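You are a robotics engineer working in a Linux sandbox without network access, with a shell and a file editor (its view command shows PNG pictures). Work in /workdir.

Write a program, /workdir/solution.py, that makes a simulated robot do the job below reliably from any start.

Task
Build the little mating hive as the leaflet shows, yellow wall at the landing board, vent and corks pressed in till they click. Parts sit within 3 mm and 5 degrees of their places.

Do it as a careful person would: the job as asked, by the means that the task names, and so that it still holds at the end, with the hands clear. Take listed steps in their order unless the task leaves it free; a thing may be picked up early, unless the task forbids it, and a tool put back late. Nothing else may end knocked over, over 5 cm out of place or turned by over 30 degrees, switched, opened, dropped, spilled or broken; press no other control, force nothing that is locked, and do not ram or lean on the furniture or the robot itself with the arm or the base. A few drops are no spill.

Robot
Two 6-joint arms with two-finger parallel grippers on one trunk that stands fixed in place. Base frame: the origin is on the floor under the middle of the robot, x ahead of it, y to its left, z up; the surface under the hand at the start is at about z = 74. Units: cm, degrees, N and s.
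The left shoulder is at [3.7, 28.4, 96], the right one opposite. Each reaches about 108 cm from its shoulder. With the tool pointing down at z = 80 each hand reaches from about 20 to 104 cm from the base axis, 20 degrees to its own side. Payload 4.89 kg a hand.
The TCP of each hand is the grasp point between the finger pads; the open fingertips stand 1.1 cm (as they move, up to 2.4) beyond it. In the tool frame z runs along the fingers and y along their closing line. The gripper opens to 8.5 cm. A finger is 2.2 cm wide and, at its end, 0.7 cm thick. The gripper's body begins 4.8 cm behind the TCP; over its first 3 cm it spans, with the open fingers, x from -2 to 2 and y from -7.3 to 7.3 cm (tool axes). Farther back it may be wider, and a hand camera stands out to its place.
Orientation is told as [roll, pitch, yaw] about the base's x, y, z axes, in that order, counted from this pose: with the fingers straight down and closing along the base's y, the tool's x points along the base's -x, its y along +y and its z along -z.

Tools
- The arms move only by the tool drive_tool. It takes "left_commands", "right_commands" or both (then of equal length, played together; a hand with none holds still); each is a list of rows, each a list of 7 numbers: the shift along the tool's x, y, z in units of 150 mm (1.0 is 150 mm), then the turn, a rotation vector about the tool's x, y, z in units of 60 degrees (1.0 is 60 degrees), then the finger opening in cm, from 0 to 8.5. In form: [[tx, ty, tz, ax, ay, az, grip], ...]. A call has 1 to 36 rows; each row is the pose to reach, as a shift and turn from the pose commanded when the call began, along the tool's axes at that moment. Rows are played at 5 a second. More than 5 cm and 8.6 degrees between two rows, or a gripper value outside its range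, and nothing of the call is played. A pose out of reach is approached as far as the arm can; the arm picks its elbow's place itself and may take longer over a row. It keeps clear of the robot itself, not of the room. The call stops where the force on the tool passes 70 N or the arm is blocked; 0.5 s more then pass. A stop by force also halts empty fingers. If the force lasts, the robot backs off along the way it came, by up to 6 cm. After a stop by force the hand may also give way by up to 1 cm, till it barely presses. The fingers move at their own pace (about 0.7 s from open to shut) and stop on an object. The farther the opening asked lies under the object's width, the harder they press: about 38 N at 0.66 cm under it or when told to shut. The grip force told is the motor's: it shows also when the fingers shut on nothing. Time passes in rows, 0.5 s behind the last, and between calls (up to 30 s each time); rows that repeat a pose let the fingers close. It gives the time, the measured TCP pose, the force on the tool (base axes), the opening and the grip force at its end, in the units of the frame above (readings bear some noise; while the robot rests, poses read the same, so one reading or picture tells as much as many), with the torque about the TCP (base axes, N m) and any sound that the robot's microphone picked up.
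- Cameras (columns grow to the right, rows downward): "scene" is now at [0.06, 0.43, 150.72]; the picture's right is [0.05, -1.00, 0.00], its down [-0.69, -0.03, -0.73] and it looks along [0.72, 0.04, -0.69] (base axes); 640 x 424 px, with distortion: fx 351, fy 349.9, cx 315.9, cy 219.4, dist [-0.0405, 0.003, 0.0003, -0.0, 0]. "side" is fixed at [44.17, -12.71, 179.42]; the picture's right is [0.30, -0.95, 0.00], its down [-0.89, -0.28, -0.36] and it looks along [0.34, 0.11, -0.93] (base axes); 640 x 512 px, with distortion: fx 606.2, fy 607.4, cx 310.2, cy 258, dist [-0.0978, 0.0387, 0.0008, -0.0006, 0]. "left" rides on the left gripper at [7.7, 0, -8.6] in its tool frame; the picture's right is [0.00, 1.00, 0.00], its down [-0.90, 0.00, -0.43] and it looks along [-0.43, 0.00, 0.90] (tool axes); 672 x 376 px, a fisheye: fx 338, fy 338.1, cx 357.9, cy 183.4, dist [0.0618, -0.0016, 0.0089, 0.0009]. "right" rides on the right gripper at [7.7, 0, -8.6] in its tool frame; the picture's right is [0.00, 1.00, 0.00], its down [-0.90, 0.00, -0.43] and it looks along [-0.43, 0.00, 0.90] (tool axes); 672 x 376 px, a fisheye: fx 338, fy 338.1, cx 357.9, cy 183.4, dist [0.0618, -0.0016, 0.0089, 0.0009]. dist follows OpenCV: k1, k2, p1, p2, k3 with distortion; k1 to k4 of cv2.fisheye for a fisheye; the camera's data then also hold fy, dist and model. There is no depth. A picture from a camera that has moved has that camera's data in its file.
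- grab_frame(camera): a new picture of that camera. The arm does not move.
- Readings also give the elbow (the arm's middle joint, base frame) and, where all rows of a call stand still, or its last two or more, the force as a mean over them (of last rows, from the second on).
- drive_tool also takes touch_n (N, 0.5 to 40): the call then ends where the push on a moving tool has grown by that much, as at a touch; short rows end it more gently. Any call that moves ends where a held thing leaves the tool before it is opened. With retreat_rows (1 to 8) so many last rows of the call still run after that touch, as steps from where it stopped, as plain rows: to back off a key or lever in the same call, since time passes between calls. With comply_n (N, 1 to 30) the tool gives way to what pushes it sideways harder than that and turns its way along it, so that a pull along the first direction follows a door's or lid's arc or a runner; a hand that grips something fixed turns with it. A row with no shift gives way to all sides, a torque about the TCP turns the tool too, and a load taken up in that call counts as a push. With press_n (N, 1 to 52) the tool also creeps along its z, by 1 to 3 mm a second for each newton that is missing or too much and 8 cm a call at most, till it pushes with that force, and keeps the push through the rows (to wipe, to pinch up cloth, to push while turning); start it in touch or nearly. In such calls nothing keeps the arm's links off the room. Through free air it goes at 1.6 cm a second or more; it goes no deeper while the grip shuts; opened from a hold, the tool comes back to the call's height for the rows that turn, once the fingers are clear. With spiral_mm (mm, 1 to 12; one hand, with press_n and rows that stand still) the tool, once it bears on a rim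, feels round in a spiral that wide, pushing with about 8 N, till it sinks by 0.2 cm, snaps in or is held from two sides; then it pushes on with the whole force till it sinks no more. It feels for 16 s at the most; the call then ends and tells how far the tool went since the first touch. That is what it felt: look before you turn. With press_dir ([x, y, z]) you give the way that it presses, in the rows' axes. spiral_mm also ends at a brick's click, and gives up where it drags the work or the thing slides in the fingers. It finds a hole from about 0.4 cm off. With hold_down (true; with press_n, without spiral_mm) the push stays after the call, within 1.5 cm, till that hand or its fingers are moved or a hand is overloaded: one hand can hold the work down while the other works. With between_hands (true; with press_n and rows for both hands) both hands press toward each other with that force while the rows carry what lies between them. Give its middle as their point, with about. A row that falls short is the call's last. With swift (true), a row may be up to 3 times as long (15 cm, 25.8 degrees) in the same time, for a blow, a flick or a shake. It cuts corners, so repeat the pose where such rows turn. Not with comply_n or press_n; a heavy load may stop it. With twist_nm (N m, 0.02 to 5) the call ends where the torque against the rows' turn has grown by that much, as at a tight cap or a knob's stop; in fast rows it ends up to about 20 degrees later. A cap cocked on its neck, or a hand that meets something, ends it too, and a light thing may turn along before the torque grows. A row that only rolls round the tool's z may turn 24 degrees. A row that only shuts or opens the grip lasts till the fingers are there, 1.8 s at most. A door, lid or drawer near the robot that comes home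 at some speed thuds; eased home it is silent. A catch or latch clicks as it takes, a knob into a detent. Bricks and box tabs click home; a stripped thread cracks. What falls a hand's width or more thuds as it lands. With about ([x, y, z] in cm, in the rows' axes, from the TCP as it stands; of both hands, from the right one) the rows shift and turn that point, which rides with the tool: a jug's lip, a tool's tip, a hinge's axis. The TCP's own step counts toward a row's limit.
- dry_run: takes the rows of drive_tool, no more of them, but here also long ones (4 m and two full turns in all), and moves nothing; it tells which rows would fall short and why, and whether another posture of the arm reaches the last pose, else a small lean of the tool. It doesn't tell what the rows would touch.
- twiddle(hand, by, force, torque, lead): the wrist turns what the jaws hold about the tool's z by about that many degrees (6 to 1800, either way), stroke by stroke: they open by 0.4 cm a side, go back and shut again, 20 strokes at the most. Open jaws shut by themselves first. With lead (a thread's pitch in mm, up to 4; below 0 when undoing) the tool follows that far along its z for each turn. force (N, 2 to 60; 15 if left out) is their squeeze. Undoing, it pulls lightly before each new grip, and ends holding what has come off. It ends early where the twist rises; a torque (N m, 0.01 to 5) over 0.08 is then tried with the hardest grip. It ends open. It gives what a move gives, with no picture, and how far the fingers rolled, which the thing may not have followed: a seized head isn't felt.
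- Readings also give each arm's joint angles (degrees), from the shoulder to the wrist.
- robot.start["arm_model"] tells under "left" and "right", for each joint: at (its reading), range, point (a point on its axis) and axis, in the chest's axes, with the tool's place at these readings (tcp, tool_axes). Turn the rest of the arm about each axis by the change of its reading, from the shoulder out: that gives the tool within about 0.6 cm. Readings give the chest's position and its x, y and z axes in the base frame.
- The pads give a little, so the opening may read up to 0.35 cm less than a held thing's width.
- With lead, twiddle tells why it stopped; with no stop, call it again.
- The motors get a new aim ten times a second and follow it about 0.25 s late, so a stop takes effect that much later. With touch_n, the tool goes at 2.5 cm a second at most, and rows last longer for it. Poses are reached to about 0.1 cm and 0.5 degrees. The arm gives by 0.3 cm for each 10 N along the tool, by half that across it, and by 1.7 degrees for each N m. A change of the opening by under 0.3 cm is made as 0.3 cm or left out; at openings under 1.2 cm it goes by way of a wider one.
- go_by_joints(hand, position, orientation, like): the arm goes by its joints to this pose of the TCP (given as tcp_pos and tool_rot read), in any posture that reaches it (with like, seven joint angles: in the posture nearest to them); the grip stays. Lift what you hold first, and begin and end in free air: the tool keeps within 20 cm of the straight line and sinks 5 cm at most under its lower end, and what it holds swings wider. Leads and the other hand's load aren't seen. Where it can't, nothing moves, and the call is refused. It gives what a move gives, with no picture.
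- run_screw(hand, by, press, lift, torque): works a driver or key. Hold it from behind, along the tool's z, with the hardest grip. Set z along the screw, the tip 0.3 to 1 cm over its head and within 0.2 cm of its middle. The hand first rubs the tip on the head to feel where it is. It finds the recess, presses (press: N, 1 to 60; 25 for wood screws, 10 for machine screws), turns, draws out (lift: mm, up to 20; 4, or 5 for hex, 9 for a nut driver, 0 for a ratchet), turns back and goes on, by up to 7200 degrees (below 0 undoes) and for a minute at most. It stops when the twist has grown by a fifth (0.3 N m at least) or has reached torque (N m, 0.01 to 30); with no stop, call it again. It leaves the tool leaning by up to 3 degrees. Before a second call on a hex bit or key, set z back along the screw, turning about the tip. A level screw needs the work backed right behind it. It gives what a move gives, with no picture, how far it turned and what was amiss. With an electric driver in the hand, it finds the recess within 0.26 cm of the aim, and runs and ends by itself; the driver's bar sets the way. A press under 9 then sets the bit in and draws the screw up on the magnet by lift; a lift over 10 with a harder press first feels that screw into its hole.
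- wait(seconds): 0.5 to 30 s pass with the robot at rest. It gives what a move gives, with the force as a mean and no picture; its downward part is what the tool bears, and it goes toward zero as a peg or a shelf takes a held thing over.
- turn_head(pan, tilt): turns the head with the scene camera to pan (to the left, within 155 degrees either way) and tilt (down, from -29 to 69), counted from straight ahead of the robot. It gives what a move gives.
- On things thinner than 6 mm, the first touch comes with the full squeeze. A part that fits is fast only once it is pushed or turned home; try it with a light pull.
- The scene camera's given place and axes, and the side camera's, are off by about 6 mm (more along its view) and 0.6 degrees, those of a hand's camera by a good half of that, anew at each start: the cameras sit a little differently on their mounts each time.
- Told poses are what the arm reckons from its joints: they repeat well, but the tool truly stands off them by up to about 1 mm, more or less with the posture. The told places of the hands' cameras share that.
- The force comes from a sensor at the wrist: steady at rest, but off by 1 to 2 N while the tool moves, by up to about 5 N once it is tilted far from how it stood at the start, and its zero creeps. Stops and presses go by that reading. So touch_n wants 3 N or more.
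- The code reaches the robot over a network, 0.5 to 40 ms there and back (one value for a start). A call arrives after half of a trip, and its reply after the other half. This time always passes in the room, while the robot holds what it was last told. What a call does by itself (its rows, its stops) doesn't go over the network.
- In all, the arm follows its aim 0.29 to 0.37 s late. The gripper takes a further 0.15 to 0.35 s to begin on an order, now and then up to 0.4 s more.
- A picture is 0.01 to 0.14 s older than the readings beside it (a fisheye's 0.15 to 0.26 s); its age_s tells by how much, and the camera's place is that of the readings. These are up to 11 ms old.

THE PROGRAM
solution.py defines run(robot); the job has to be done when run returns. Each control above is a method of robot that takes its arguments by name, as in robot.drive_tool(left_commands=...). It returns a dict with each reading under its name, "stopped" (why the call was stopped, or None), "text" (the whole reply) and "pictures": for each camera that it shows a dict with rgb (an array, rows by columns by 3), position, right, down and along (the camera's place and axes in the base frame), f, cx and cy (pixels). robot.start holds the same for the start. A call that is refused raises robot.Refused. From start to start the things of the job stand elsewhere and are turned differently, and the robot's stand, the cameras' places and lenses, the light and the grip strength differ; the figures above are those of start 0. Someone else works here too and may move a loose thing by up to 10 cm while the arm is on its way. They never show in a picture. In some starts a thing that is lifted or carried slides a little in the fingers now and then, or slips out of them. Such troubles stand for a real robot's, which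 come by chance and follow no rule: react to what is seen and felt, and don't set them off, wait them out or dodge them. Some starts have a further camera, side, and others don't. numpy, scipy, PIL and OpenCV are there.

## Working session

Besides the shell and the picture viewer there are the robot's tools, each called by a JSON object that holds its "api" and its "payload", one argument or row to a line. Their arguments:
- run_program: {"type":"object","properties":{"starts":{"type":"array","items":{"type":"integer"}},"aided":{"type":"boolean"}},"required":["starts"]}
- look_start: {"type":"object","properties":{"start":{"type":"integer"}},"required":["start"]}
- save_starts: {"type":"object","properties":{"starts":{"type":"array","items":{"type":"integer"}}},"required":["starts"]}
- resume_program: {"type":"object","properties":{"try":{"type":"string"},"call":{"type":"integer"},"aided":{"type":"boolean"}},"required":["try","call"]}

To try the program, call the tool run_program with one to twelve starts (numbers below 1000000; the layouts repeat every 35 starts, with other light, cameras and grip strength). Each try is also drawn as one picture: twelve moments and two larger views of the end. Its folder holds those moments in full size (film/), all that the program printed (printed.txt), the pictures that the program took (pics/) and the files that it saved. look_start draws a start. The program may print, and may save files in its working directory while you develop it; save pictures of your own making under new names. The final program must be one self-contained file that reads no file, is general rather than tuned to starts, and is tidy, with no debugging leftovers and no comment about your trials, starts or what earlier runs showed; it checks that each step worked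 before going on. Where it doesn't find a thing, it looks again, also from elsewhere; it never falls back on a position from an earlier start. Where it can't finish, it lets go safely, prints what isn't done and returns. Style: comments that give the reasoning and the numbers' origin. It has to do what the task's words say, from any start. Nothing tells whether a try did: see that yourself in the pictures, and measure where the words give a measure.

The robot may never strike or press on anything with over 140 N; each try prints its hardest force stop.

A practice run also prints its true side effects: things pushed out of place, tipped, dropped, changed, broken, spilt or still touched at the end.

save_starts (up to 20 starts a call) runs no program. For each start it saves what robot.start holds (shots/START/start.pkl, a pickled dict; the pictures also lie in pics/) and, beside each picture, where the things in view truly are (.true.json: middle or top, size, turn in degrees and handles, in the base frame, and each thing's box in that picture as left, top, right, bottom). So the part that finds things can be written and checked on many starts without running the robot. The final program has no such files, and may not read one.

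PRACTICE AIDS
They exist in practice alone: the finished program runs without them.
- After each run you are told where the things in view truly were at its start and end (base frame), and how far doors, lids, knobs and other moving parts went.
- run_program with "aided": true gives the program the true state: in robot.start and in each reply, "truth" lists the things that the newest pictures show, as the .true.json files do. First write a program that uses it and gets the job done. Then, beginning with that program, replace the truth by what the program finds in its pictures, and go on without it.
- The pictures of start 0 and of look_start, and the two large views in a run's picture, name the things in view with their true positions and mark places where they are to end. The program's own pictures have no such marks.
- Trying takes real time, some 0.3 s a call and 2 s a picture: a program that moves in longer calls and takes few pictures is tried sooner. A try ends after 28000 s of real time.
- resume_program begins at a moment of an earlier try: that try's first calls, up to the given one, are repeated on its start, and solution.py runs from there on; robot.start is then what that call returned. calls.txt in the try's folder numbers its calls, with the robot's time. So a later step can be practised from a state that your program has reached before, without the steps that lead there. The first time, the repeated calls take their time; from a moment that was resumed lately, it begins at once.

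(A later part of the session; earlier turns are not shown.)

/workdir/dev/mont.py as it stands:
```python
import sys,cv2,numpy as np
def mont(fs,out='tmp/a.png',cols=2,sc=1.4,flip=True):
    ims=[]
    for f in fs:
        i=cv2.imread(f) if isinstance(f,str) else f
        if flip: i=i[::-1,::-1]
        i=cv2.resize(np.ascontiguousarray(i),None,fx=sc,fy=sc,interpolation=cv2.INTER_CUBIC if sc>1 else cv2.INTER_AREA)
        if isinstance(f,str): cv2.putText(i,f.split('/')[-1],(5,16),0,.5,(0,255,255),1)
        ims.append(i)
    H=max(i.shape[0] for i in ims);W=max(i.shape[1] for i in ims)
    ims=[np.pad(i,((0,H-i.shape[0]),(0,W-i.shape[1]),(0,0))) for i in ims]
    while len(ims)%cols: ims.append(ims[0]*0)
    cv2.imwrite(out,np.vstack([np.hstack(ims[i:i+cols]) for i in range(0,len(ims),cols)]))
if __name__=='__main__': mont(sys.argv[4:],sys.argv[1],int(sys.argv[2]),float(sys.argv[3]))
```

```bash
cd /workdir; cat dev/trace.py dev/x_slide.py dev/sum.py dev/rep.py; cat dev/lib.py; ls dev
```

```text
import time as _time, pickle as _pickle, traceback as _tb, io as _io
np.set_printoptions(suppress=True,linewidth=200,precision=2)
LOG=[]; _N=[0]; _T0=_time.time(); _CALLS=[0]; _TRUTH=[None]
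def _w(*a):
    with open('log.txt','a') as f: print('%3d'%_CALLS[0],*a,file=f)
def _p(T): return '(%.2f %.2f %.2f y%.1f)'%(*T[:3,3],heading(T))
_CL=('Builder','Arm','Bench','Part','Shape','View','Grip','Plan')
class _P(_pickle.Pickler):
    def persistent_id(s,o):
        if isinstance(o,type) and o.__name__ in _CL: return ('class',o.__name__)
        if isinstance(o,_Robot): return ('robot',)
        if isinstance(o,Shape):
            for k,v in SHAPES.items():
                if v is o: return ('shape',k)
        if isinstance(o,np.ndarray) and o.ndim==3 and o.shape[0]>300 and o.shape[2]==3 and o.shape[1]>300:
            return ('png',cv2.imencode('.png',o)[1].tobytes()) if o.dtype==np.uint8 else ('none',)
def _load(f,robot=None):
    class U(_pickle.Unpickler):
        def persistent_load(s,p):
            return {'class':lambda:globals()[p[1]],'robot':lambda:robot,'shape':lambda:SHAPES[p[1]],'none':lambda:None,
                    'png':lambda:cv2.imdecode(np.frombuffer(p[1],np.uint8),1)}[p[0]]()
    return U(open(f,'rb')).load()
def _dump(o,f):
    with open(f,'wb') as h: _P(h).dump(o)
_NAMES={'floor':'hive floor','yellow wall':'yellow front wall','white wall':'white long wall','end wall':'end wall','frame':'comb frame','excluder':'queen excluder','feeder':'feeder tub','gate':'entrance gate','crown board':'crown board','roof':'hive roof','vent':'vent insert','cork':'cork stopper'}
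def _truth(name,T):
    th=_TRUTH[0]
    if not th: return ''
    th=th['things'] if isinstance(th,dict) else th
    sh=SHAPES[name]; c=carry(T,(sh.low+sh.high)/2)
    if name=='floor': c=carry(T,[0,-1.5,6.9])
    ts=[t for t in th if t.get('name')==_NAMES[name]]
    if not ts: return 'no truth'
    t=min(ts,key=lambda t:norm(np.array(t['centre'])-c))
    return 'TRUE-est %s yaw %.1f tilt %s (est %.1f) z %s'%(T[:3,:3].T@(np.array(t['centre'])-c),(t['yaw']-heading(T)+45)%90-45,t.get('tilt'),np.degrees(np.arccos(min(1,T[2,2]))),t['foot_top_z'])
def TRACE(kind,B,*a):
    if kind=='sight':
        views,part,before=a; view=views[0]; _N[0]+=1
        _w('  sight#%d'%_CALLS[0],part.name,'held' if part.arm else '','sup %.2f hits %d'%(part.support,part.hits)+' +'*(len(views)>1),between(before,part.pose),_truth(part.name,part.seen_from(view)))
        _dump((B,views,part,before),'v%03d_%s.pkl'%(_CALLS[0],part.name.replace(' ','_')))
    elif kind=='surveyed': _dump(B,'surveyed.pkl'); _w('SURVEY',[x.mount for x in B.arms.values()],['%s %.2f'%(p.name[:4],p.support) for p in B.bench.parts])
    elif kind=='off seat':
        th=_TRUTH[0]; th=th and (th['things'] if isinstance(th,dict) else th); name,seat=STEPS[B.built]; e=''
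        fl=[t for t in th or [] if t['name']=='hive floor']; ts=[t for t in th or [] if t['name']==_NAMES[name]]
        if fl and ts:
            F=frame(*fl[0]['centre'],fl[0]['yaw'])@frame(0,1.5,-6.9); sh=SHAPES[name]; c=carry(seat,(sh.low+sh.high)/2)
            t=min(ts,key=lambda t:norm(carry(inverse(F),t['centre'])-c)); e='TRUE %s yaw %.1f tilt %s'%(carry(inverse(F),t['centre'])-c,(t['yaw']-fl[0]['yaw']+45)%90-45,t.get('tilt'))
        _w('   off seat %.2f'%a[0],name,e)
    elif kind=='views': _dump((B,*a),'views%03d.pkl'%_CALLS[0])
    elif kind=='step': _dump(B,'ck%03d.pkl'%_CALLS[0]); _w('STEP',*a,'t=%.0f'%(_time.time()-_T0))
    elif kind=='plan':
        part,plan=a; g=plan.grip.pose
        _w('PLAN',part.name,_p(part.pose),plan.side,'grip',g[:3,3],'tilt %.0f'%np.degrees(np.arcsin(g[2,0])),'drop',plan.drop,'cost %.1f'%plan.cost)
    elif kind=='site': _w('SITE',_p(a[0]),[p.name for p in a[1]])
    elif kind=='text': _w('  ',[l for l in a[0].text.split('\n') if not any(k in l for k in('tcp_pos','joint','elbow','chest','head','torque','rot')) and not l.startswith('left_' if a[0].side=='right' else 'right_')])
    else: _w('  ',kind,*[round(float(x),2) if isinstance(x,(float,np.floating)) else x for x in a])
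class _Robot:
    def __init__(s,r): s.r=r; s.start=r.start; s.Refused=r.Refused
    def __getattr__(s,k):
        def call(**kw):
            _CALLS[0]+=1; out=getattr(s.r,k)(**kw)
            if out.get('truth'): _TRUTH[0]=out['truth']
            with open('replies.txt','a') as f: print(_CALLS[0],k,{a:(len(b) if 'commands' in a else b) for a,b in kw.items()},out['text'].replace('\n',' | '),file=f)
            snd=[l for l in out['text'].split('\n') if any(w in l.lower() for w in('sound','click','thud','heard'))]
            if snd: _w('   SOUND',[x[:160] for x in snd])
            if out.get('stopped') and 'changed by' not in str(out['stopped']): _w('   STOP',out['stopped'])
            return out
        return call
_run=run; _Builder=Builder
def run(robot):
    global Builder
    robot=_Robot(robot)
    if RESUME:
        B=_load(RESUME,robot); _CALLS[0]=int(RESUME[-7:-4]) if RESUME[-8]=='k' else int(RESUME[-8:-4])
        _Builder.__new__=lambda cls,*a: B if a and a[0] is robot else object.__new__(cls)
        _Builder.__init__=lambda s,r: None
    try: _run(robot)
    except Exception: _w(_tb.format_exc()); print(_tb.format_exc()[-600:])
    _w('END t=%.0f'%(_time.time()-_T0))
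_rng=np.random.default_rng(int(_time.time()*1000)%100000); _grasp=Arm.grasp
def _g(s,width):
    if width in(1.0,0.6,1.7) and _rng.random()<0.55:
        deep=3.2 if width==1.0 and s.opening==3.0 else 1.1
        up=_rng.uniform(0,0.75)*deep; a=_rng.uniform(-1,1)*(14 if up>1.6 else 4)
        _w('INDUCED up %.2f turn %.1f'%(up,a)); s.move(raised(s.aim,up)@screw([0,0,0,0,a,0]),step=.5,rest=3)
    return _grasp(s,width)
Arm.grasp=_g
import sys,glob,re
for d in sorted(glob.glob('/workdir/runs/%s_*'%sys.argv[1]),key=lambda d:int(d.split('start')[-1].split('_')[0])):
    try: L=open(d+'/log.txt').read().split('\n')
    except FileNotFoundError: print(d,'no log'); continue
    print('==',d.split('/')[-1],[l for l in L if 'STEP' in l][-1:],L[-2])
    step=''; nb=0; last=''
    for l in L:
        if 'STEP' in l: 
            if nb>5: print('    many probes',step,nb)
            step=' '.join(l.split()[2:-1]); nb=0
        if 'PLAN' in l: last=l.split('PLAN')[1].split('(')[0]
        if 'bears' in l: nb+=1
        if any(k in l for k in('TROUBLE','Traceback','Error','thud','found','tried','NOTE')) or ('STOP' in l): print('  ',last,re.sub(r' +',' ',l)[:170])
        m=re.search(r'off seat ([\d.]+)',l)
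        if m and float(m[1])>.7: print('  ',step,l.strip())
import sys,re
run,a,b=sys.argv[1],int(sys.argv[2]),int(sys.argv[3]); side=sys.argv[4] if len(sys.argv)>4 else None
for l in open(f'/workdir/runs/{run}/replies.txt'):
    m=re.match(r'(\d+) ',l)
    if not m or not a<=int(m[1])<=b: continue
    s=side or ('left' if 'left' in l.split('time_s')[0] else 'right')
    g=lambda k:(re.search(k+r': (\[[^\]]*\]|[\d.]+)',l) or [0,''])[1]
    print(l.split(' time_s')[0].strip().replace('drive_tool ','').replace('_commands','')[:60],g('time_s'),g(s+'_tcp_pos'),g(s+'_tool_rot'),'F',g(s+'_contact_force'),g(s+'_mean force'),'T',g(s+'_wrist_torque'),g(s+'_finger_gap'),g(s+'_grasp_force'),l.split('head pan')[-1].split('|',1)[-1].strip()[:150] if 'head pan' in l else '')
import sys,glob,json,pickle,time
sys.path.insert(0,'/workdir/dev')
for _f in sorted(glob.glob('/workdir/src/*.py')): exec(compile(open(_f).read(),_f,'exec'),globals())
from mont import mont
np.set_printoptions(suppress=True,linewidth=200,precision=2)
class FakeArm:
    def __init__(s,side): s.side=side; s.mount=np.zeros(6)
def survey_views(run):
    log=pickle.load(open(f'/workdir/runs/{run}/log.pkl','rb')); fs=sorted(glob.glob(f'/workdir/runs/{run}/pics/*.png')); fs=[f for f in fs if '/000_' not in f]
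    arms={s:FakeArm(s) for s in('left','right')}; V=[]
    for (side,p,pose,gap,truth),f in zip(log,fs):
        a=arms[side]; a.pose=pose; a.gap=gap; p['rgb']=cv2.imread(f)[:,:,::-1].copy(); V.append(View(a,p))
    return V,arms
NAMES={'hive floor':('floor',0),'yellow front wall':('yellow wall',0),'white long wall':('white wall',0),'end wall':('end wall',90),'comb frame':('frame',90),'queen excluder':('excluder',90),'feeder tub':('feeder',90),'entrance gate':('gate',0),'crown board':('crown board',0),'hive roof':('roof',0),'vent insert':('vent',0),'cork stopper':('cork',0)}
def truth_parts(things):
    o=[]
    for t in things:
        n,dy=NAMES[t['name']]; T=frame(t['centre'][0],t['centre'][1],t['foot_top_z'][0],t['yaw']+dy)
        if n=='floor': T=T@frame(0,1.5,0)
        if n=='yellow wall': T=T@frame(0,.4,0)
        o.append(Part(n,T))
    return o
LAY=pickle.load(open('/workdir/tmp/lay.pkl','rb'))
def overlay(view,parts,z=2,scenery=None,extra=(),crop=False,col=(0,0,255)):
    im=cv2.resize(view.picture['rgb'][:,:,::-1],None,fx=z,fy=z,interpolation=cv2.INTER_CUBIC); U=[]
    for p in parts:
        e,w=visible_edges(view,p,scenery(view,p) if scenery else view.hands)
        for u in view.project(carry(p.seen_from(view),e[:,0])) if len(e) else []:
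            cv2.circle(im,tuple(np.round(((u+.5)*z-.5)*8).astype(int)),6,col,-1,cv2.LINE_AA,3); U.append(u)
    for T,bx in extra:
        for u in view.project(carry(T,Shape(bx).edges[:,0])): cv2.circle(im,tuple(np.round(((u+.5)*z-.5)*8).astype(int).clip(-99999,99999)),5,(0,255,0),-1,cv2.LINE_AA,3)
    if crop and U:
        U=np.array(U); a=np.maximum((U.min(0)-15)*z,0).astype(int); b=((U.max(0)+15)*z).astype(int); im=im[a[1]:b[1],a[0]:b[0]]
    return im
LOG=[]
def bench_for(s):
    import os
    for f in sorted(glob.glob(f'/workdir/runs/*_start{s}/surveyed.pkl'))[-1:]: return _load(f).bench
    if os.path.exists(f'/workdir/tmp/bench{s}.pkl'):
        B=pickle.load(open(f'/workdir/tmp/bench{s}.pkl','rb'))
        for p in B.parts: p.home,p.grip,p.clicked=p.pose,None,False
        return B
    B=Bench(); B.parts=truth_parts(LAY[s]); g=B.named('gate')[0].pose[:2,3]-[65.2,-9]
    for p in B.parts:
        if p.name in RACKS: B.racks[p]=solids(p.pose,RACKS[p.name])
    c=np.stack(np.meshgrid(*(np.arange(a,b,CELL) for a,b in zip(*AREA))),-1)
    B.margins=np.clip(np.minimum(c[...,0]-56.9-g[0],54+g[1]-c[...,1]),0,None)
    B.foreign=solids(np.eye(4),[box(100+g[0],112,-1+g[1],35+g[1],74,102),box(99+g[0],112,-70+g[1],-35+g[1],74,102)])
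    rng=np.random.default_rng(s)
    while 1:
        p=Part('cork',frame(rng.uniform(61,72)+g[0],rng.uniform(-20,35)+g[1],74))
        if clearance(p.solids(),B.standing(),5)>4: B.parts.append(p); return B
_t=open('/workdir/dev/trace.py').read(); exec(_t[:_t.index('_run=run')],globals())
def TRACE(*a): pass
def fixview(view,B=None):
    view.image=cv2.GaussianBlur(view.picture['rgb'].astype(np.float32),(0,0),0.6)
    if not hasattr(view,'tools'): view.tools={view.arm:view.tool}; view.hands=solids(view.tool,hand_boxes(view.gap)[:-1]); view.mount=np.zeros(6)
    view.tool=view.tools[view.arm]; return view
def loadv(f,many=False):
    B,views,part,before=_load(f); views=[fixview(v) for v in (views if isinstance(views,list) else [views])]
    return B,views if many else views[0],part,before
def run_views(run,first=0,last=9999,gap=8.53):
    """Views from a run's pics folder (tool pose from the camera's told pose)."""
    import re
    s=int(run.split('start')[-1]); arms={k:FakeArm(k) for k in SIDES}; nom={}; V=[]
    def pic(f):
        p=json.load(open(f)); p['rgb']=cv2.imread(f[:-4]+'png')[:,:,::-1].copy(); return p
    ck=sorted(glob.glob(f'/workdir/runs/{run}/ck*.pkl'))
    for k,a in arms.items():
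        a.pose,a.gap=np.eye(4),gap; t=View(a,pic(f'/workdir/runs/{run}/pics/000_{k}.json'),[a]).told
        st=pickle.load(open(f'/workdir/shots/{s}/start.pkl','rb')); r=st[k+'_tool_rot']
        nom[k]=inverse(frame(*st[k+'_tcp_pos'],r[2],r[1],r[0])@DOWN)@t
    for f in sorted(glob.glob(f'/workdir/runs/{run}/pics/*.json')):
        n,k=re.search(r'(\d+)_(\w+)\.json',f).groups()
        if int(n)>max(first,0) and int(n)<=last and k in arms:
            a=arms[k]; a.pose=View(a,pic(f),[a]).told@inverse(nom[k]); v=View(a,pic(f),[a]); v.tool=a.pose; v.n=int(n); V.append(v)
    return V,arms
ba.py
build.py
cam.py
dimfit.py
ed.py
errs.py
evalsight.py
evalsurvey.py
faces.py
lib.py
mont.py
mot0.py
rect.py
rep.py
sim.py
sum.py
trace.py
x_reach.py
x_slide.py
```

```bash
cd /workdir; ls runs/017_start16 | head -30; grep -n "" runs/017_start16/log.txt | cut -c1-220 | sed -n 1,140p
```

```text
calls.txt
ck050.pkl
ck069.pkl
ck099.pkl
ck690.pkl
film
film.png
log.txt
pics
printed.txt
replies.txt
solution.py
surveyed.pkl
v021_vent.pkl
v029_vent.pkl
v034_vent.pkl
v037_floor.pkl
v045_floor.pkl
v050_floor.pkl
v053_vent.pkl
v061_floor.pkl
v061_vent.pkl
v069_floor.pkl
v072_end_wall.pkl
v081_end_wall.pkl
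v081_floor.pkl
v099_end_wall.pkl
v099_floor.pkl
v102_end_wall.pkl
v110_end_wall.pkl
1: 18 SURVEY [array([-0.11,  0.13, -0.24, -0.33, -0.33, -0.17]), array([-0.37,  0.4 , -0.51, -0.45,  0.04, -0.42])] ['roof 0.87', 'floo 0.75', 'crow 0.71', 'feed 0.73', 'yell 0.79', 'excl 0.78', 'fram 0.68', 'fram 0.73',
2: 18 SITE (75.00 11.00 74.00 y180.0) ['vent']
3: 19 PLAN vent (69.88 8.65 74.00 y0.0) left grip [0.   0.   3.42] tilt 0 drop 0 cost 0.0
4: 21   sight#21 vent  sup 0.58 hits 64 [ 0.    0.05 -0.   -0.   -0.01 -0.  ] TRUE-est [-0.08  0.    0.  ] yaw 12.0 tilt 0 (est 0.0) z [74.0, 76.0]
5: 29   sight#29 vent held sup 0.46 hits 71 + [-0.1  -0.01  0.13 -0.01  0.28  0.  ] TRUE-est [-0.06 -0.01 -0.14] yaw 12.1 tilt 0 (est 0.2) z [77.0, 79.0]
6: 29    slid 0.54 [-0.18 -0.01  0.24 -0.02  1.71  0.  ] TRUE-est [ 0.   -0.01 -0.24] yaw 12.1 tilt 0 (est 1.6) z [77.0, 79.0]
7: 29    slid 0.53 [-0.18 -0.02  0.23 -0.35  1.66  0.01] TRUE-est [-0.   -0.   -0.24] yaw 12.1 tilt 0 (est 1.6) z [77.0, 79.0]
8: 34   sight#34 vent  sup 0.58 hits 65 [ 0.17  0.03  0.   -0.   -0.01 -0.  ] TRUE-est [-0.16 -0.02 -0.  ] yaw 12.1 tilt 0 (est 0.0) z [74.0, 76.0]
9: 35 PLAN floor (90.76 9.99 74.00 y-102.2) left grip [-10.47  -5.67  13.75] tilt 0 drop 0 cost 0.2
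10: 37   sight#37 floor  sup 0.86 hits 767 [ 0.02  0.03 -0.07  0.07 -0.1  -0.02] TRUE-est [-0.08 -0.13  0.07] yaw 0.2 tilt 0 (est 0.1) z [74.0, 87.8]
11: 45   sight#45 floor held sup 0.54 hits 783 + [-0.12 -0.06 -0.06 -0.72  0.36  0.29] TRUE-est [-0.02 -0.18 -0.17] yaw -0.3 tilt 1 (est 0.9) z [76.6, 90.9]
12: 45    slid 0.54 [-0.12 -0.07 -0.05 -0.78  0.36  0.28] TRUE-est [-0.02 -0.18 -0.18] yaw -0.3 tilt 1 (est 0.9) z [76.6, 90.9]
13: 45    slid 0.54 [-0.15 -0.11 -0.07 -1.22  0.72  0.24] TRUE-est [-0.04 -0.19 -0.17] yaw -0.2 tilt 1 (est 1.5) z [76.6, 90.9]
14: 50   sight#50 floor  sup 0.84 hits 708 [-0.03  0.03 -0.06  0.02 -0.17 -0.37] TRUE-est [-0.05 -0.22  0.06] yaw -0.4 tilt 0 (est 0.2) z [74.0, 87.8]
15: 50 STEP 0 vent t=263
16: 51 PLAN vent (67.16 43.52 74.00 y-0.1) left grip [0.   0.   3.42] tilt 0 drop 0 cost 0.0
17: 53   sight#53 vent  sup 0.58 hits 64 [-0.01 -0.01 -0.01 -0.01 -0.01 -0.  ] TRUE-est [-0.15 -0.    0.01] yaw 12.1 tilt 0 (est 0.0) z [74.0, 76.0]
18: 61   sight#61 floor  sup 0.75 hits 156 [-0.08 -0.25 -0.05  0.02 -0.01 -0.09] TRUE-est [0.01 0.03 0.05] yaw -0.3 tilt 0 (est 0.0) z [74.0, 87.8]
19: 61    agree [array([-0.09, -0.17, -0.08, -0.03,  0.17,  0.05])] 0.78
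20: 61   sight#61 vent held sup 0.53 hits 82 + [-0.03  0.04  0.08  0.04 -0.11  0.  ] TRUE-est [-0.04  0.04 -0.07] yaw 12.3 tilt 0 (est 0.0) z [77.2, 79.2]
21: 61    slid 0.52 [-0.03  0.04  0.09  0.04 -0.27  0.  ] TRUE-est [-0.03  0.04 -0.08] yaw 12.3 tilt 0 (est 0.2) z [77.2, 79.2]
22: 61    slid 0.53 [-0.02  0.06  0.09  0.41 -0.3  -0.  ] TRUE-est [-0.04  0.03 -0.07] yaw 12.3 tilt 0 (est 0.5) z [77.2, 79.2]
23: 63    lowered 0.1
24: 64    SOUND ['heard: snap']
25: 64    pressed -0.04 [-12.01   5.09  40.21] {'snap'}
26: 69   sight#69 floor  sup 0.84 hits 174 [ 0.01  0.01 -0.05  0.02 -0.04  0.07] TRUE-est [0.   0.01 0.05] yaw -0.4 tilt 0 (est 0.0) z [74.0, 87.8]
27: 69    agree [array([-0.12, -0.18, -0.05, -0.08,  0.23,  0.01])] 0.76
28: 69    off seat 0.00 vent TRUE [-0.03 -0.06 -0.1 ] yaw 12.0 tilt 0
29: 69 STEP 1 end wall t=321
30: 70 PLAN end wall (82.87 -14.96 74.50 y179.9) right grip [0.   0.   8.83] tilt 0 drop 0 cost 0.3
31: 72   sight#72 end wall  sup 0.78 hits 78 [-0.   -0.08 -0.1   0.    0.02  0.16] TRUE-est [0.07 0.02 0.1 ] yaw -0.1 tilt 0 (est 0.0) z [74.5, 84.1]
32: 74 INDUCED up 0.63 turn 3.6
33: 81   sight#81 floor  sup 0.81 hits 589 [-0.07 -0.28 -0.09 -0.08  0.08  0.03] TRUE-est [0.06 0.28 0.08] yaw -0.4 tilt 0 (est 0.1) z [74.0, 87.8]
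34: 81    agree [array([ 0.32, -0.04, -0.13,  0.03,  0.06,  0.09])] 0.75
35: 81   sight#81 end wall held sup 0.35 hits 70 + [ 0.08  0.06 -0.24 -0.04 -0.79  0.08] TRUE-est [-0.25 -0.02 -0.34] yaw -0.5 tilt 4 (est 0.6) z [88.4, 98.7]
36: 81    slid 0.56 [-0.7   0.11 -0.48  0.11  2.86  0.03] TRUE-est [ 0.23 -0.05 -0.1 ] yaw -0.4 tilt 4 (est 3.1) z [88.4, 98.7]
37: 95    bears -0.05 [ -0.61  -0.5    4.93   0.15 -15.    -1.  ] 0.83 0.0 [0. 0.]
38: 99   sight#99 floor  sup 0.81 hits 614 [-0.03 -0.02 -0.04 -0.12  0.12 -0.01] TRUE-est [0.08 0.29 0.04] yaw -0.4 tilt 0 (est 0.2) z [74.0, 87.8]
39: 99    agree [array([ 0.29, -0.1 , -0.11, -0.04,  0.12,  0.13])] 0.77
40: 99   sight#99 end wall  sup 0.60 hits 68 + [ 0.13 -0.01 -0.01 -0.   -0.06 -0.21] TRUE-est [ 0.19 -0.08  0.01] yaw -0.2 tilt 0 (est 0.1) z [75.6, 85.2]
41: 99    off seat 0.38 end wall TRUE [-0.03  0.08  0.  ] yaw 0.0 tilt 0
42: 99 STEP 2 end wall t=402
43:100 PLAN end wall (95.64 -14.95 74.50 y179.8) right grip [ 3.21 -0.    9.05] tilt -30 drop 0 cost 4.4
44:102   sight#102 end wall  sup 0.86 hits 141 [-0.07 -0.06 -0.05  0.04 -0.    0.06] TRUE-est [0.11 0.01 0.05] yaw 0.1 tilt 0 (est 0.0) z [74.5, 84.1]
45:110   sight#110 floor  sup 0.77 hits 427 [-0.01  0.06 -0.05 -0.14  0.1  -0.04] TRUE-est [0.09 0.23 0.05] yaw -0.4 tilt 0 (est 0.2) z [74.0, 87.8]
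46:110    agree [array([ 0.26,  0.04, -0.08,  0.01,  0.12,  0.13])] 0.82
47:110   sight#110 end wall held sup 0.68 hits 176 + [-0.01  0.09  0.12  0.14 -0.31 -0.01] TRUE-est [ 0.26 -0.09 -0.09] yaw -0.2 tilt 0 (est 0.4) z [89.4, 99.0]
48:110    slid 0.68 [ 0.03  0.1   0.14  0.16 -0.71 -0.03] TRUE-est [ 0.26 -0.1  -0.11] yaw -0.2 tilt 0 (est 0.8) z [89.4, 99.0]
49:121    touched 2.62
50:122    bears 2.47 [ -2.39  -0.54   4.26  -2.89 -10.03   7.  ] 1.46 0.0 [0. 0.]
51:123    bears 2.47 [ -1.86  -3.48   4.85  -1.95  -5.02 -10.  ] 0.88 0.0 [0.  0.1]
52:124    bears 2.47 [-2.57  0.73  4.52 -1.98 -2.02  5.  ] 1.09 0.0 [ 0.  -0.1]
53:125    bears 2.47 [-2.15  2.54  4.65  0.05 -5.   13.  ] 1.03 0.0 [ 0.  -0.2]
54:126    bears 2.47 [ -0.78  -2.11   4.64  -1.78 -20.02  -3.  ] 1.15 0.0 [0. 0.]
55:127    bears 2.47 [ -0.3   -4.45   5.    -8.75 -23.1  -11.  ] 1.02 0.0 [0.  0.2]
56:128    bears 2.47 [ -0.68  -4.82   5.64  -9.63 -34.11 -15.  ] 1.41 0.0 [0.  0.3]
57:129    bears 2.47 [ -1.39  -3.54   4.52   4.27 -24.95 -12.  ] 1.64 0.0 [0.  0.1]
58:130    bears 2.47 [ -1.96   2.85   4.66  -7.78 -20.09   9.  ] 1.6 0.0 [ 0.  -0.1]
59:131    bears 2.47 [ -1.34   3.54   4.14   6.2  -17.93  10.  ] 1.43 0.0 [ 0.  -0.3]
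60:132    bears 2.47 [ 0.93 -2.34  4.67 -2.21 18.98  7.  ] -1.15 0.0 [ 0.  -0.1]
61:133    bears 2.47 [ -1.29   0.8    4.82  -6.79 -19.08  23.  ] 1.26 0.0 [ 0.1 -0.1]
62:134    bears 2.47 [ -0.18  -3.55   4.85  -0.68 -29.01 -12.  ] 1.25 0.0 [0.1 0.1]
63:135    bears 2.47 [ -0.3   -3.6    4.96  -1.78 -20.02  -5.  ] 0.91 0.0 [0.1 0. ]
64:140   sight#140 floor  sup 0.78 hits 435 [-0.08  0.19 -0.05 -0.15  0.11 -0.23] TRUE-est [0.08 0.24 0.05] yaw -0.1 tilt 0 (est 0.2) z [74.0, 87.8]
65:140    agree [array([ 0.26,  0.02, -0.08, -0.01,  0.12,  0.11])] 0.81
66:140   sight#140 end wall held sup 0.66 hits 168 + [ 0.05  0.04  0.02  0.08 -0.53 -0.04] TRUE-est [ 0.22 -0.06 -0.08] yaw -0.1 tilt 0 (est 0.8) z [89.2, 98.9]
67:140    slid 0.65 [ 0.07  0.04  0.03  0.09 -0.76 -0.04] TRUE-est [ 0.22 -0.06 -0.09] yaw -0.1 tilt 0 (est 1.0) z [89.2, 98.9]
68:151    touched 2.69
69:152    bears 2.54 [ -2.02  -1.88   5.08  -5.66 -23.09   3.  ] 1.6 0.0 [0. 0.]
70:153    bears 2.54 [ -0.91  -3.26   5.07  -5.54 -31.09  -9.  ] 1.53 0.0 [0.  0.1]
71:154    bears 2.54 [ -2.53   1.91   5.    -9.77 -15.15  16.  ] 1.49 0.0 [ 0.  -0.1]
72:155    bears 2.54 [ -1.16   3.16   4.23 -12.51 -33.19  31.  ] 2.03 0.0 [ 0.  -0.2]
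73:156    bears 2.54 [ -0.99  -1.77   5.02  -6.7  -20.1    5.  ] 1.14 0.0 [0. 0.]
74:157    bears 2.54 [ -0.95  -3.76   4.81  -8.48 -35.13 -11.  ] 1.8 0.0 [0.  0.2]
75:158    bears 2.54 [ -0.73  -4.53   5.16 -10.54 -31.16 -16.  ] 1.45 0.0 [0.  0.3]
76:159    bears 2.54 [ -1.31  -1.4    4.41   0.28 -19.    -7.  ] 1.37 0.0 [0.  0.1]
77:160    bears 2.54 [ -1.36   2.85   4.64   7.24 -15.89  18.  ] 1.19 0.0 [ 0.  -0.1]
78:161    bears 2.54 [ -0.35   4.02   4.2   -6.51 -33.1   35.  ] 1.71 0.0 [ 0.  -0.3]
79:162    bears 2.54 [  0.11  -1.27   4.59  14.49 -32.79  -1.  ] 1.37 0.0 [ 0.  -0.1]
80:163    bears 2.54 [ -0.16  -3.84   4.85  -6.57 -29.1  -13.  ] 1.25 0.0 [0.  0.1]
81:164    bears 2.54 [ -0.59  -2.94   4.64  10.37 -24.85 -11.  ] 1.28 0.0 [0. 0.]
82:169   sight#169 floor  sup 0.80 hits 436 [-0.03  0.22 -0.05 -0.12  0.07 -0.05] TRUE-est [0.11 0.23 0.04] yaw -0.1 tilt 0 (est 0.1) z [74.0, 87.8]
83:169    agree [array([ 0.21,  0.03, -0.08,  0.02,  0.13,  0.15])] 0.82
84:169   sight#169 end wall held sup 0.67 hits 174 + [ 0.09 -0.02  0.06  0.01 -0.36 -0.06] TRUE-est [ 0.23 -0.08 -0.13] yaw -0.2 tilt 1 (est 0.2) z [89.2, 98.9]
85:169    slid 0.67 [ 0.09 -0.01  0.08  0.02 -0.27 -0.08] TRUE-est [ 0.22 -0.08 -0.15] yaw -0.2 tilt 1 (est 0.2) z [89.2, 98.9]
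86:180    touched 2.74
87:181    bears 2.59 [ -2.    -0.91   3.65   7.97   2.13 -13.  ] 0.83 0.0 [0. 0.]
88:182    bears 2.59 [ -1.35  -3.15   3.96  -2.83 -11.05  -9.  ] 1.14 0.0 [0.  0.1]
89:183    bears 2.59 [-1.89  1.7   3.15 -6.87 -8.11 11.  ] 1.55 0.0 [ 0.  -0.1]
90:185    bears 2.44 [-1.92  2.84  4.19  8.06 -3.87  5.  ] 0.98 0.0 [ 0.  -0.2]
91:186    bears 2.44 [ -0.76  -3.04   6.28  -4.51 -31.08  -4.  ] 1.19 0.0 [0. 0.]
92:187    bears 2.44 [ -0.27  -4.86   5.78 -21.63 -23.34 -13.  ] 0.88 0.0 [0.  0.2]
93:188    bears 2.44 [ -0.51  -5.12   5.47 -18.56 -28.3  -16.  ] 1.19 0.0 [0.  0.3]
94:189    bears 2.44 [ -0.65  -2.83   5.25   2.38 -23.97 -12.  ] 1.12 0.0 [0.  0.1]
95:190    bears 2.44 [ -1.28   2.94   5.69  -2.83 -11.05  17.  ] 0.77 0.0 [ 0.  -0.1]
96:191    bears 2.44 [ -0.35   4.41   4.64  13.42 -26.79  15.  ] 1.27 0.0 [ 0.  -0.3]
97:192    bears 2.44 [  0.19  -0.95   4.89   4.43 -26.93  -3.  ] 1.02 0.0 [ 0.  -0.1]
98:193    bears 2.44 [ -0.58  -3.02   5.9   -7.56 -28.12  -7.  ] 1.12 0.0 [0.  0.1]
99:194    bears 2.44 [ -0.63  -2.16   5.9    5.39 -24.92  -4.  ] 1.02 0.0 [0. 0.]
100:195    TROUBLE the end wall does not go in
101:199   sight#199 end wall held sup 0.71 hits 122 + [ 0.29 -0.08 -0.12 -0.11 -0.08 -0.09] TRUE-est [-0.13 -0.07 -0.07] yaw 0.1 tilt 1 (est 0.2) z [77.8, 87.5]
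102:199    slid 0.72 [ 0.19 -0.08 -0.21 -0.1   0.96 -0.08] TRUE-est [-0.12 -0.07  0.02] yaw 0.1 tilt 1 (est 1.1) z [77.8, 87.5]
103:213    bears -0.05 [-0.95 -0.3   4.41  5.01 -6.99  0.  ] 0.69 0.0 [0. 0.]
104:216   sight#216 end wall  sup 0.86 hits 141 [-0.28  0.02 -0.08 -0.03 -0.01  0.11] TRUE-est [0.2  0.02 0.08] yaw -0.0 tilt 0 (est 0.0) z [74.5, 84.1]
105:234   sight#234 roof  sup 0.84 hits 1555 + [ 0.01  0.01  0.05  0.03 -0.04  0.  ] TRUE-est [-0.    0.   -0.02] yaw 0.2 tilt 0 (est 0.0) z [74.0, 79.8]
106:234   sight#234 floor  sup 0.74 hits 4117 + [-0.01  0.43 -0.04  0.05 -0.02 -0.27] TRUE-est [ 0.03 -0.09  0.05] yaw 0.2 tilt 0 (est 0.1) z [74.0, 87.8]
107:234   sight#234 crown board  sup 0.71 hits 1645 + [-0.   -0.   -0.07 -0.05  0.06 -0.03] TRUE-est [-0.06  0.08  0.07] yaw 0.3 tilt 0 (est 0.1) z [74.0, 76.2]
108:234   sight#234 feeder  sup 0.73 hits 542 + [ 0.03 -0.01 -0.02 -0.    0.02  0.01] TRUE-est [0.1  0.06 0.02] yaw -0.2 tilt 0 (est 0.0) z [74.0, 83.4]
109:234   sight#234 cork  sup 0.64 hits 245 + [-0.01 -0.02 -0.02 -0.01  0.    0.  ] TRUE-est [0.05 0.06 0.02] yaw -10.0 tilt 0 (est 0.0) z [74.0, 76.0]
110:234   sight#234 cork  sup 0.61 hits 148 + [-0.04 -0.03 -0.02 -0.01  0.    0.  ] TRUE-est [ 5.47 -3.71  0.02] yaw -10.0 tilt 0 (est 0.0) z [74.0, 76.0]
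111:234 PLAN end wall (96.10 -14.88 74.50 y-180.0) right grip [ 3.21 -0.    9.05] tilt -30 drop 0 cost 4.4
112:236   sight#236 end wall  sup 0.85 hits 139 [ 0.    0.   -0.05  0.02 -0.02  0.01] TRUE-est [0.2  0.02 0.05] yaw -0.0 tilt 0 (est 0.0) z [74.5, 84.1]
113:244   sight#244 floor  sup 0.79 hits 458 [-0.07 -0.28 -0.03 -0.18  0.09  0.04] TRUE-est [0.08 0.16 0.02] yaw 0.1 tilt 0 (est 0.2) z [74.0, 87.8]
114:244    agree [array([ 0.19, -0.  , -0.24,  0.06,  0.2 ,  0.15])] 0.82
115:244   sight#244 end wall held sup 0.68 hits 173 + [0.03 0.06 0.05 0.1  0.06 0.03] TRUE-est [ 0.28 -0.03 -0.13] yaw 0.0 tilt 0 (est 0.0) z [89.3, 99.0]
116:244    slid 0.67 [0.03 0.06 0.05 0.1  0.08 0.03] TRUE-est [ 0.28 -0.03 -0.13] yaw 0.0 tilt 0 (est 0.0) z [89.3, 99.0]
117:254    touched 10.39
118:260    touched 2.48
119:262    bears 2.18 [-0.66 -0.02  6.08 -4.84 -8.1   2.  ] 0.46 0.0 [0. 0.]
120:263    bears 2.18 [  0.49  -3.7    6.46  -1.76 -12.04  -3.  ] 0.23 0.0 [0.  0.1]
121:264    bears 2.18 [-1.59  2.93  5.99 -6.94 -3.14  4.  ] 0.58 0.0 [-0.2 -0.1]
122:265    bears 2.18 [ -2.29   4.83   6.04  -1.7  -15.04   6.  ] 1.17 0.0 [-0.2 -0.2]
123:266    bears 2.18 [ -0.85  -0.68   6.51  -6.66 -17.13 -20.  ] 0.75 0.0 [-0.2  0. ]
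124:267    bears 2.18 [  0.55  -4.22   6.17   4.2   -9.92 -16.  ] 0.16 0.0 [-0.2  0.2]
125:268    bears 2.18 [  0.52  -5.35   7.01  -3.78 -11.08 -15.  ] 0.18 0.0 [-0.1  0.3]
126:269    bears 2.18 [ -1.57   2.25   5.12  -6.88  -6.14 -11.  ] 0.79 0.0 [-0.3  0.1]
127:270    bears 2.18 [-1.19  3.81  5.66  4.1  -4.92  9.  ] 0.55 0.0 [-0.3 -0.1]
128:271    bears 2.18 [ 0.16  3.86  5.82  2.2  -9.96  8.  ] 0.29 0.0 [-0.3 -0.3]
129:272    bears 2.18 [  2.    -3.48   6.65  -0.66 -17.02   4.  ] -0.03 0.0 [-0.1 -0.1]
130:273    bears 2.18 [  2.06  -5.05   6.27  -4.76 -12.1    7.  ] -0.21 0.0 [0.1 0.1]
131:274    bears 2.18 [  1.59  -2.42   6.13  -1.8  -10.04   8.  ] -0.14 0.0 [-0.  0.]
132:279   sight#279 floor  sup 0.77 hits 446 [-0.06  0.21 -0.04 -0.08  0.09  0.19] TRUE-est [0.04 0.16 0.03] yaw -0.1 tilt 0 (est 0.1) z [74.0, 87.8]
133:279    agree [array([ 0.19,  0.01, -0.18,  0.04,  0.19,  0.18])] 0.81
134:279   sight#279 end wall held sup 0.64 hits 164 + [ 0.03  0.05  0.03  0.05 -0.02  0.02] TRUE-est [ 0.21 -0.1  -0.12] yaw 0.4 tilt 0 (est 0.2) z [89.3, 98.9]
135:279    slid 0.65 [ 0.03  0.05  0.03  0.05 -0.03  0.02] TRUE-est [ 0.21 -0.1  -0.12] yaw 0.4 tilt 0 (est 0.2) z [89.3, 98.9]
136:290    touched 2.51
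137:291    bears 2.36 [-1.85 -0.24  4.6  -6.87 -8.11 -2.  ] 1.06 0.0 [0. 0.]
138:292    bears 2.36 [-0.01 -2.56  4.95 -4.9  -6.08 -7.  ] 0.25 0.0 [0.  0.1]
139:293    bears 2.36 [ -2.18   3.22   4.44  -6.8  -12.11  -7.  ] 1.41 0.0 [-0.2 -0.1]
140:294    bears 2.36 [-1.22  3.16  4.86  5.15 -8.92 -3.  ] 0.81 0.0 [-0.2 -0.2]
```

```bash
cd /workdir; grep -v "bears\|slid\|agree" runs/017_start16/log.txt | cut -c1-200 | awk '$1>560' | head -70; cat runs/017_start16/printed.txt | head -20
```

```text
578   sight#578 floor  sup 0.81 hits 409 [-0.06  0.24 -0.03 -0.08  0.05  0.39] TRUE-est [0.13 0.18 0.03] yaw -0.2 tilt 0 (est 0.1) z [74.0, 87.8]
578   sight#578 end wall held sup 0.66 hits 177 + [ 0.06  0.05 -0.02  0.05 -0.11  0.02] TRUE-est [ 0.15 -0.08 -0.07] yaw 0.0 tilt 0 (est 0.1) z [89.3, 98.9]
589    touched 0.98
603    TROUBLE the end wall does not go in
607   sight#607 end wall held sup 0.62 hits 130 + [ 0.24 -0.06 -0.13 -0.16 -0.35 -0.05] TRUE-est [-0.07 -0.03 -0.01] yaw 0.0 tilt 0 (est 0.2) z [78.0, 87.6]
625   sight#625 end wall  sup 0.86 hits 121 [ 0.09 -0.03 -0.    0.05  0.03 -0.11] TRUE-est [-0.12 -0.04  0.  ] yaw 0.1 tilt 0 (est 0.1) z [74.5, 84.1]
643   sight#643 roof  sup 0.86 hits 1573 + [ 0.02 -0.    0.05 -0.01 -0.05 -0.  ] TRUE-est [-0.02  0.01 -0.02] yaw 0.2 tilt 0 (est 0.0) z [74.0, 79.8]
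643   sight#643 floor  sup 0.74 hits 4252 + [-0.02  0.4  -0.08  0.03  0.04  0.07] TRUE-est [ 0.04 -0.02  0.08] yaw -0.3 tilt 0 (est 0.0) z [74.0, 87.8]
643   sight#643 crown board  sup 0.71 hits 1692 + [-0.01  0.01 -0.08 -0.09  0.06  0.04] TRUE-est [-0.06  0.07  0.08] yaw 0.3 tilt 0 (est 0.1) z [74.0, 76.2]
643   sight#643 feeder  sup 0.72 hits 535 + [-0.01  0.   -0.03  0.    0.02 -0.07] TRUE-est [0.13 0.04 0.03] yaw -0.2 tilt 0 (est 0.0) z [74.0, 83.4]
643   sight#643 cork  sup 0.65 hits 251 + [-0.01  0.01 -0.03 -0.01  0.    0.  ] TRUE-est [0.05 0.04 0.03] yaw -10.0 tilt 0 (est 0.0) z [74.0, 76.0]
643   sight#643 cork  sup 0.65 hits 160 + [-0.    0.03 -0.04 -0.01  0.01 -0.  ] TRUE-est [ 5.47 -3.71  0.04] yaw -10.0 tilt 0 (est 0.0) z [74.0, 76.0]
643 SITE (75.00 14.00 74.00 y0.0) []
644 PLAN floor (75.63 8.98 74.00 y179.3) left grip [10.47  5.67 13.75] tilt 0 drop 0 cost 0.3
646   sight#646 floor  sup 0.79 hits 692 [ 0.22 -0.14 -0.05 -0.14  0.14 -0.06] TRUE-est [-0.19  0.1   0.04] yaw -0.2 tilt 0 (est 0.2) z [74.0, 87.8]
655   sight#655 floor held sup 0.55 hits 860 + [ 0.16  0.18 -0.    0.98 -0.43  0.16] TRUE-est [-0.03  0.18 -0.13] yaw -0.1 tilt 1 (est 1.1) z [76.5, 90.8]
660   sight#660 floor  sup 0.81 hits 691 [-0.02 -0.15 -0.05 -0.05  0.21 -0.38] TRUE-est [0.03 0.3  0.05] yaw 0.4 tilt 0 (est 0.2) z [74.0, 87.8]
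661 PLAN end wall (96.59 -14.94 74.50 y179.9) right grip [ 0.63 -0.    9.03] tilt -15 drop 0 cost 1.3
663   sight#663 end wall  sup 0.83 hits 88 [-0.05 -0.04 -0.03  0.    0.01  0.2 ] TRUE-est [-0.06 -0.01  0.03] yaw -0.1 tilt 0 (est 0.0) z [74.5, 84.1]
665 INDUCED up 1.12 turn -1.4
672   sight#672 floor  sup 0.84 hits 553 [ 0.13  0.53 -0.06  0.12 -0.07  0.02] TRUE-est [-0.06 -0.2   0.07] yaw 0.4 tilt 0 (est 0.1) z [74.0, 87.8]
672   sight#672 end wall held sup 0.54 hits 140 + [ 0.05  0.05 -0.57  0.06 -1.13  0.1 ] TRUE-est [ 0.3   0.05 -0.55] yaw -0.6 tilt 2 (est 0.9) z [88.1, 97.9]
690   sight#690 floor  sup 0.76 hits 526 [ 0.01 -0.03 -0.03  0.2  -0.1   0.05] TRUE-est [-0.07 -0.27  0.04] yaw 0.4 tilt 0 (est 0.2) z [74.0, 87.8]
690   sight#690 end wall  sup 0.67 hits 79 + [ 0.11 -0.01 -0.03 -0.    0.02  0.43] TRUE-est [ 0.14 -0.09  0.03] yaw -0.1 tilt 0 (est 0.0) z [75.6, 85.2]
690    off seat 0.33 end wall TRUE [0.  0.1 0. ] yaw 0.0 tilt 0
690 STEP 3 white wall t=1870
691 PLAN white wall (89.27 -6.15 74.50 y-180.0) left grip [0.63 0.   9.03] tilt 15 drop 0 cost 2.0
694   sight#694 white wall  sup 0.86 hits 127 [ 0.28  0.17 -0.05 -0.   -0.    0.02] TRUE-est [-0.21 -0.23  0.05] yaw -0.0 tilt 0 (est 0.0) z [74.5, 84.1]
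696 INDUCED up 2.10 turn -0.4
701    SOUND ['heard: thud, thud']
704   sight#704 floor  sup 0.08 hits 37 [ 0.36 -0.11 -0.    0.   -0.   -0.18] TRUE-est [-27.34 -21.54 -74.  ] yaw 43.5 tilt 0 (est 0.0) z [0.0, 13.8]
704    TROUBLE the floor is not where it should be
708   sight#708 white wall held sup 0.42 hits 112 + [-0.12  0.04 -0.25 -0.12  0.39 -0.31] TRUE-est [-0.14  0.12 -1.79] yaw -0.8 tilt 2 (est 0.5) z [74.9, 84.6]
713   sight#713 white wall  sup 0.70 hits 111 [ 0.19 -0.26 -0.01  0.    0.   -0.11] TRUE-est [-0.2   0.04  0.01] yaw 0.2 tilt 0 (est 0.0) z [74.0, 83.6]
722    found floor [ 0.  0.  1. 74.] None
739    found floor [ 0.  0.  1. 74.] None
739    TROUBLE cannot find the floor
748    found floor [ 0.  0.  1. 74.] None
765    found floor [ 0.  0.  1. 74.] None
765    TROUBLE cannot find the floor
774    found floor [ 0.  0.  1. 74.] None
791    found floor [ 0.  0.  1. 74.] None
791    TROUBLE cannot find the floor
800    found floor [ 0.  0.  1. 74.] None
817    found floor [ 0.  0.  1. 74.] None
817    TROUBLE cannot find the floor
818 END t=2195
the end wall does not go in
the end wall does not go in
the end wall does not go in
the end wall does not go in
the floor is not where it should be
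cannot find the floor
cannot find the floor
cannot find the floor
cannot find the floor
Not built in: white wall, yellow wall, gate, feeder, excluder, frame, frame, frame, frame, crown board, cork, cork, roof
```

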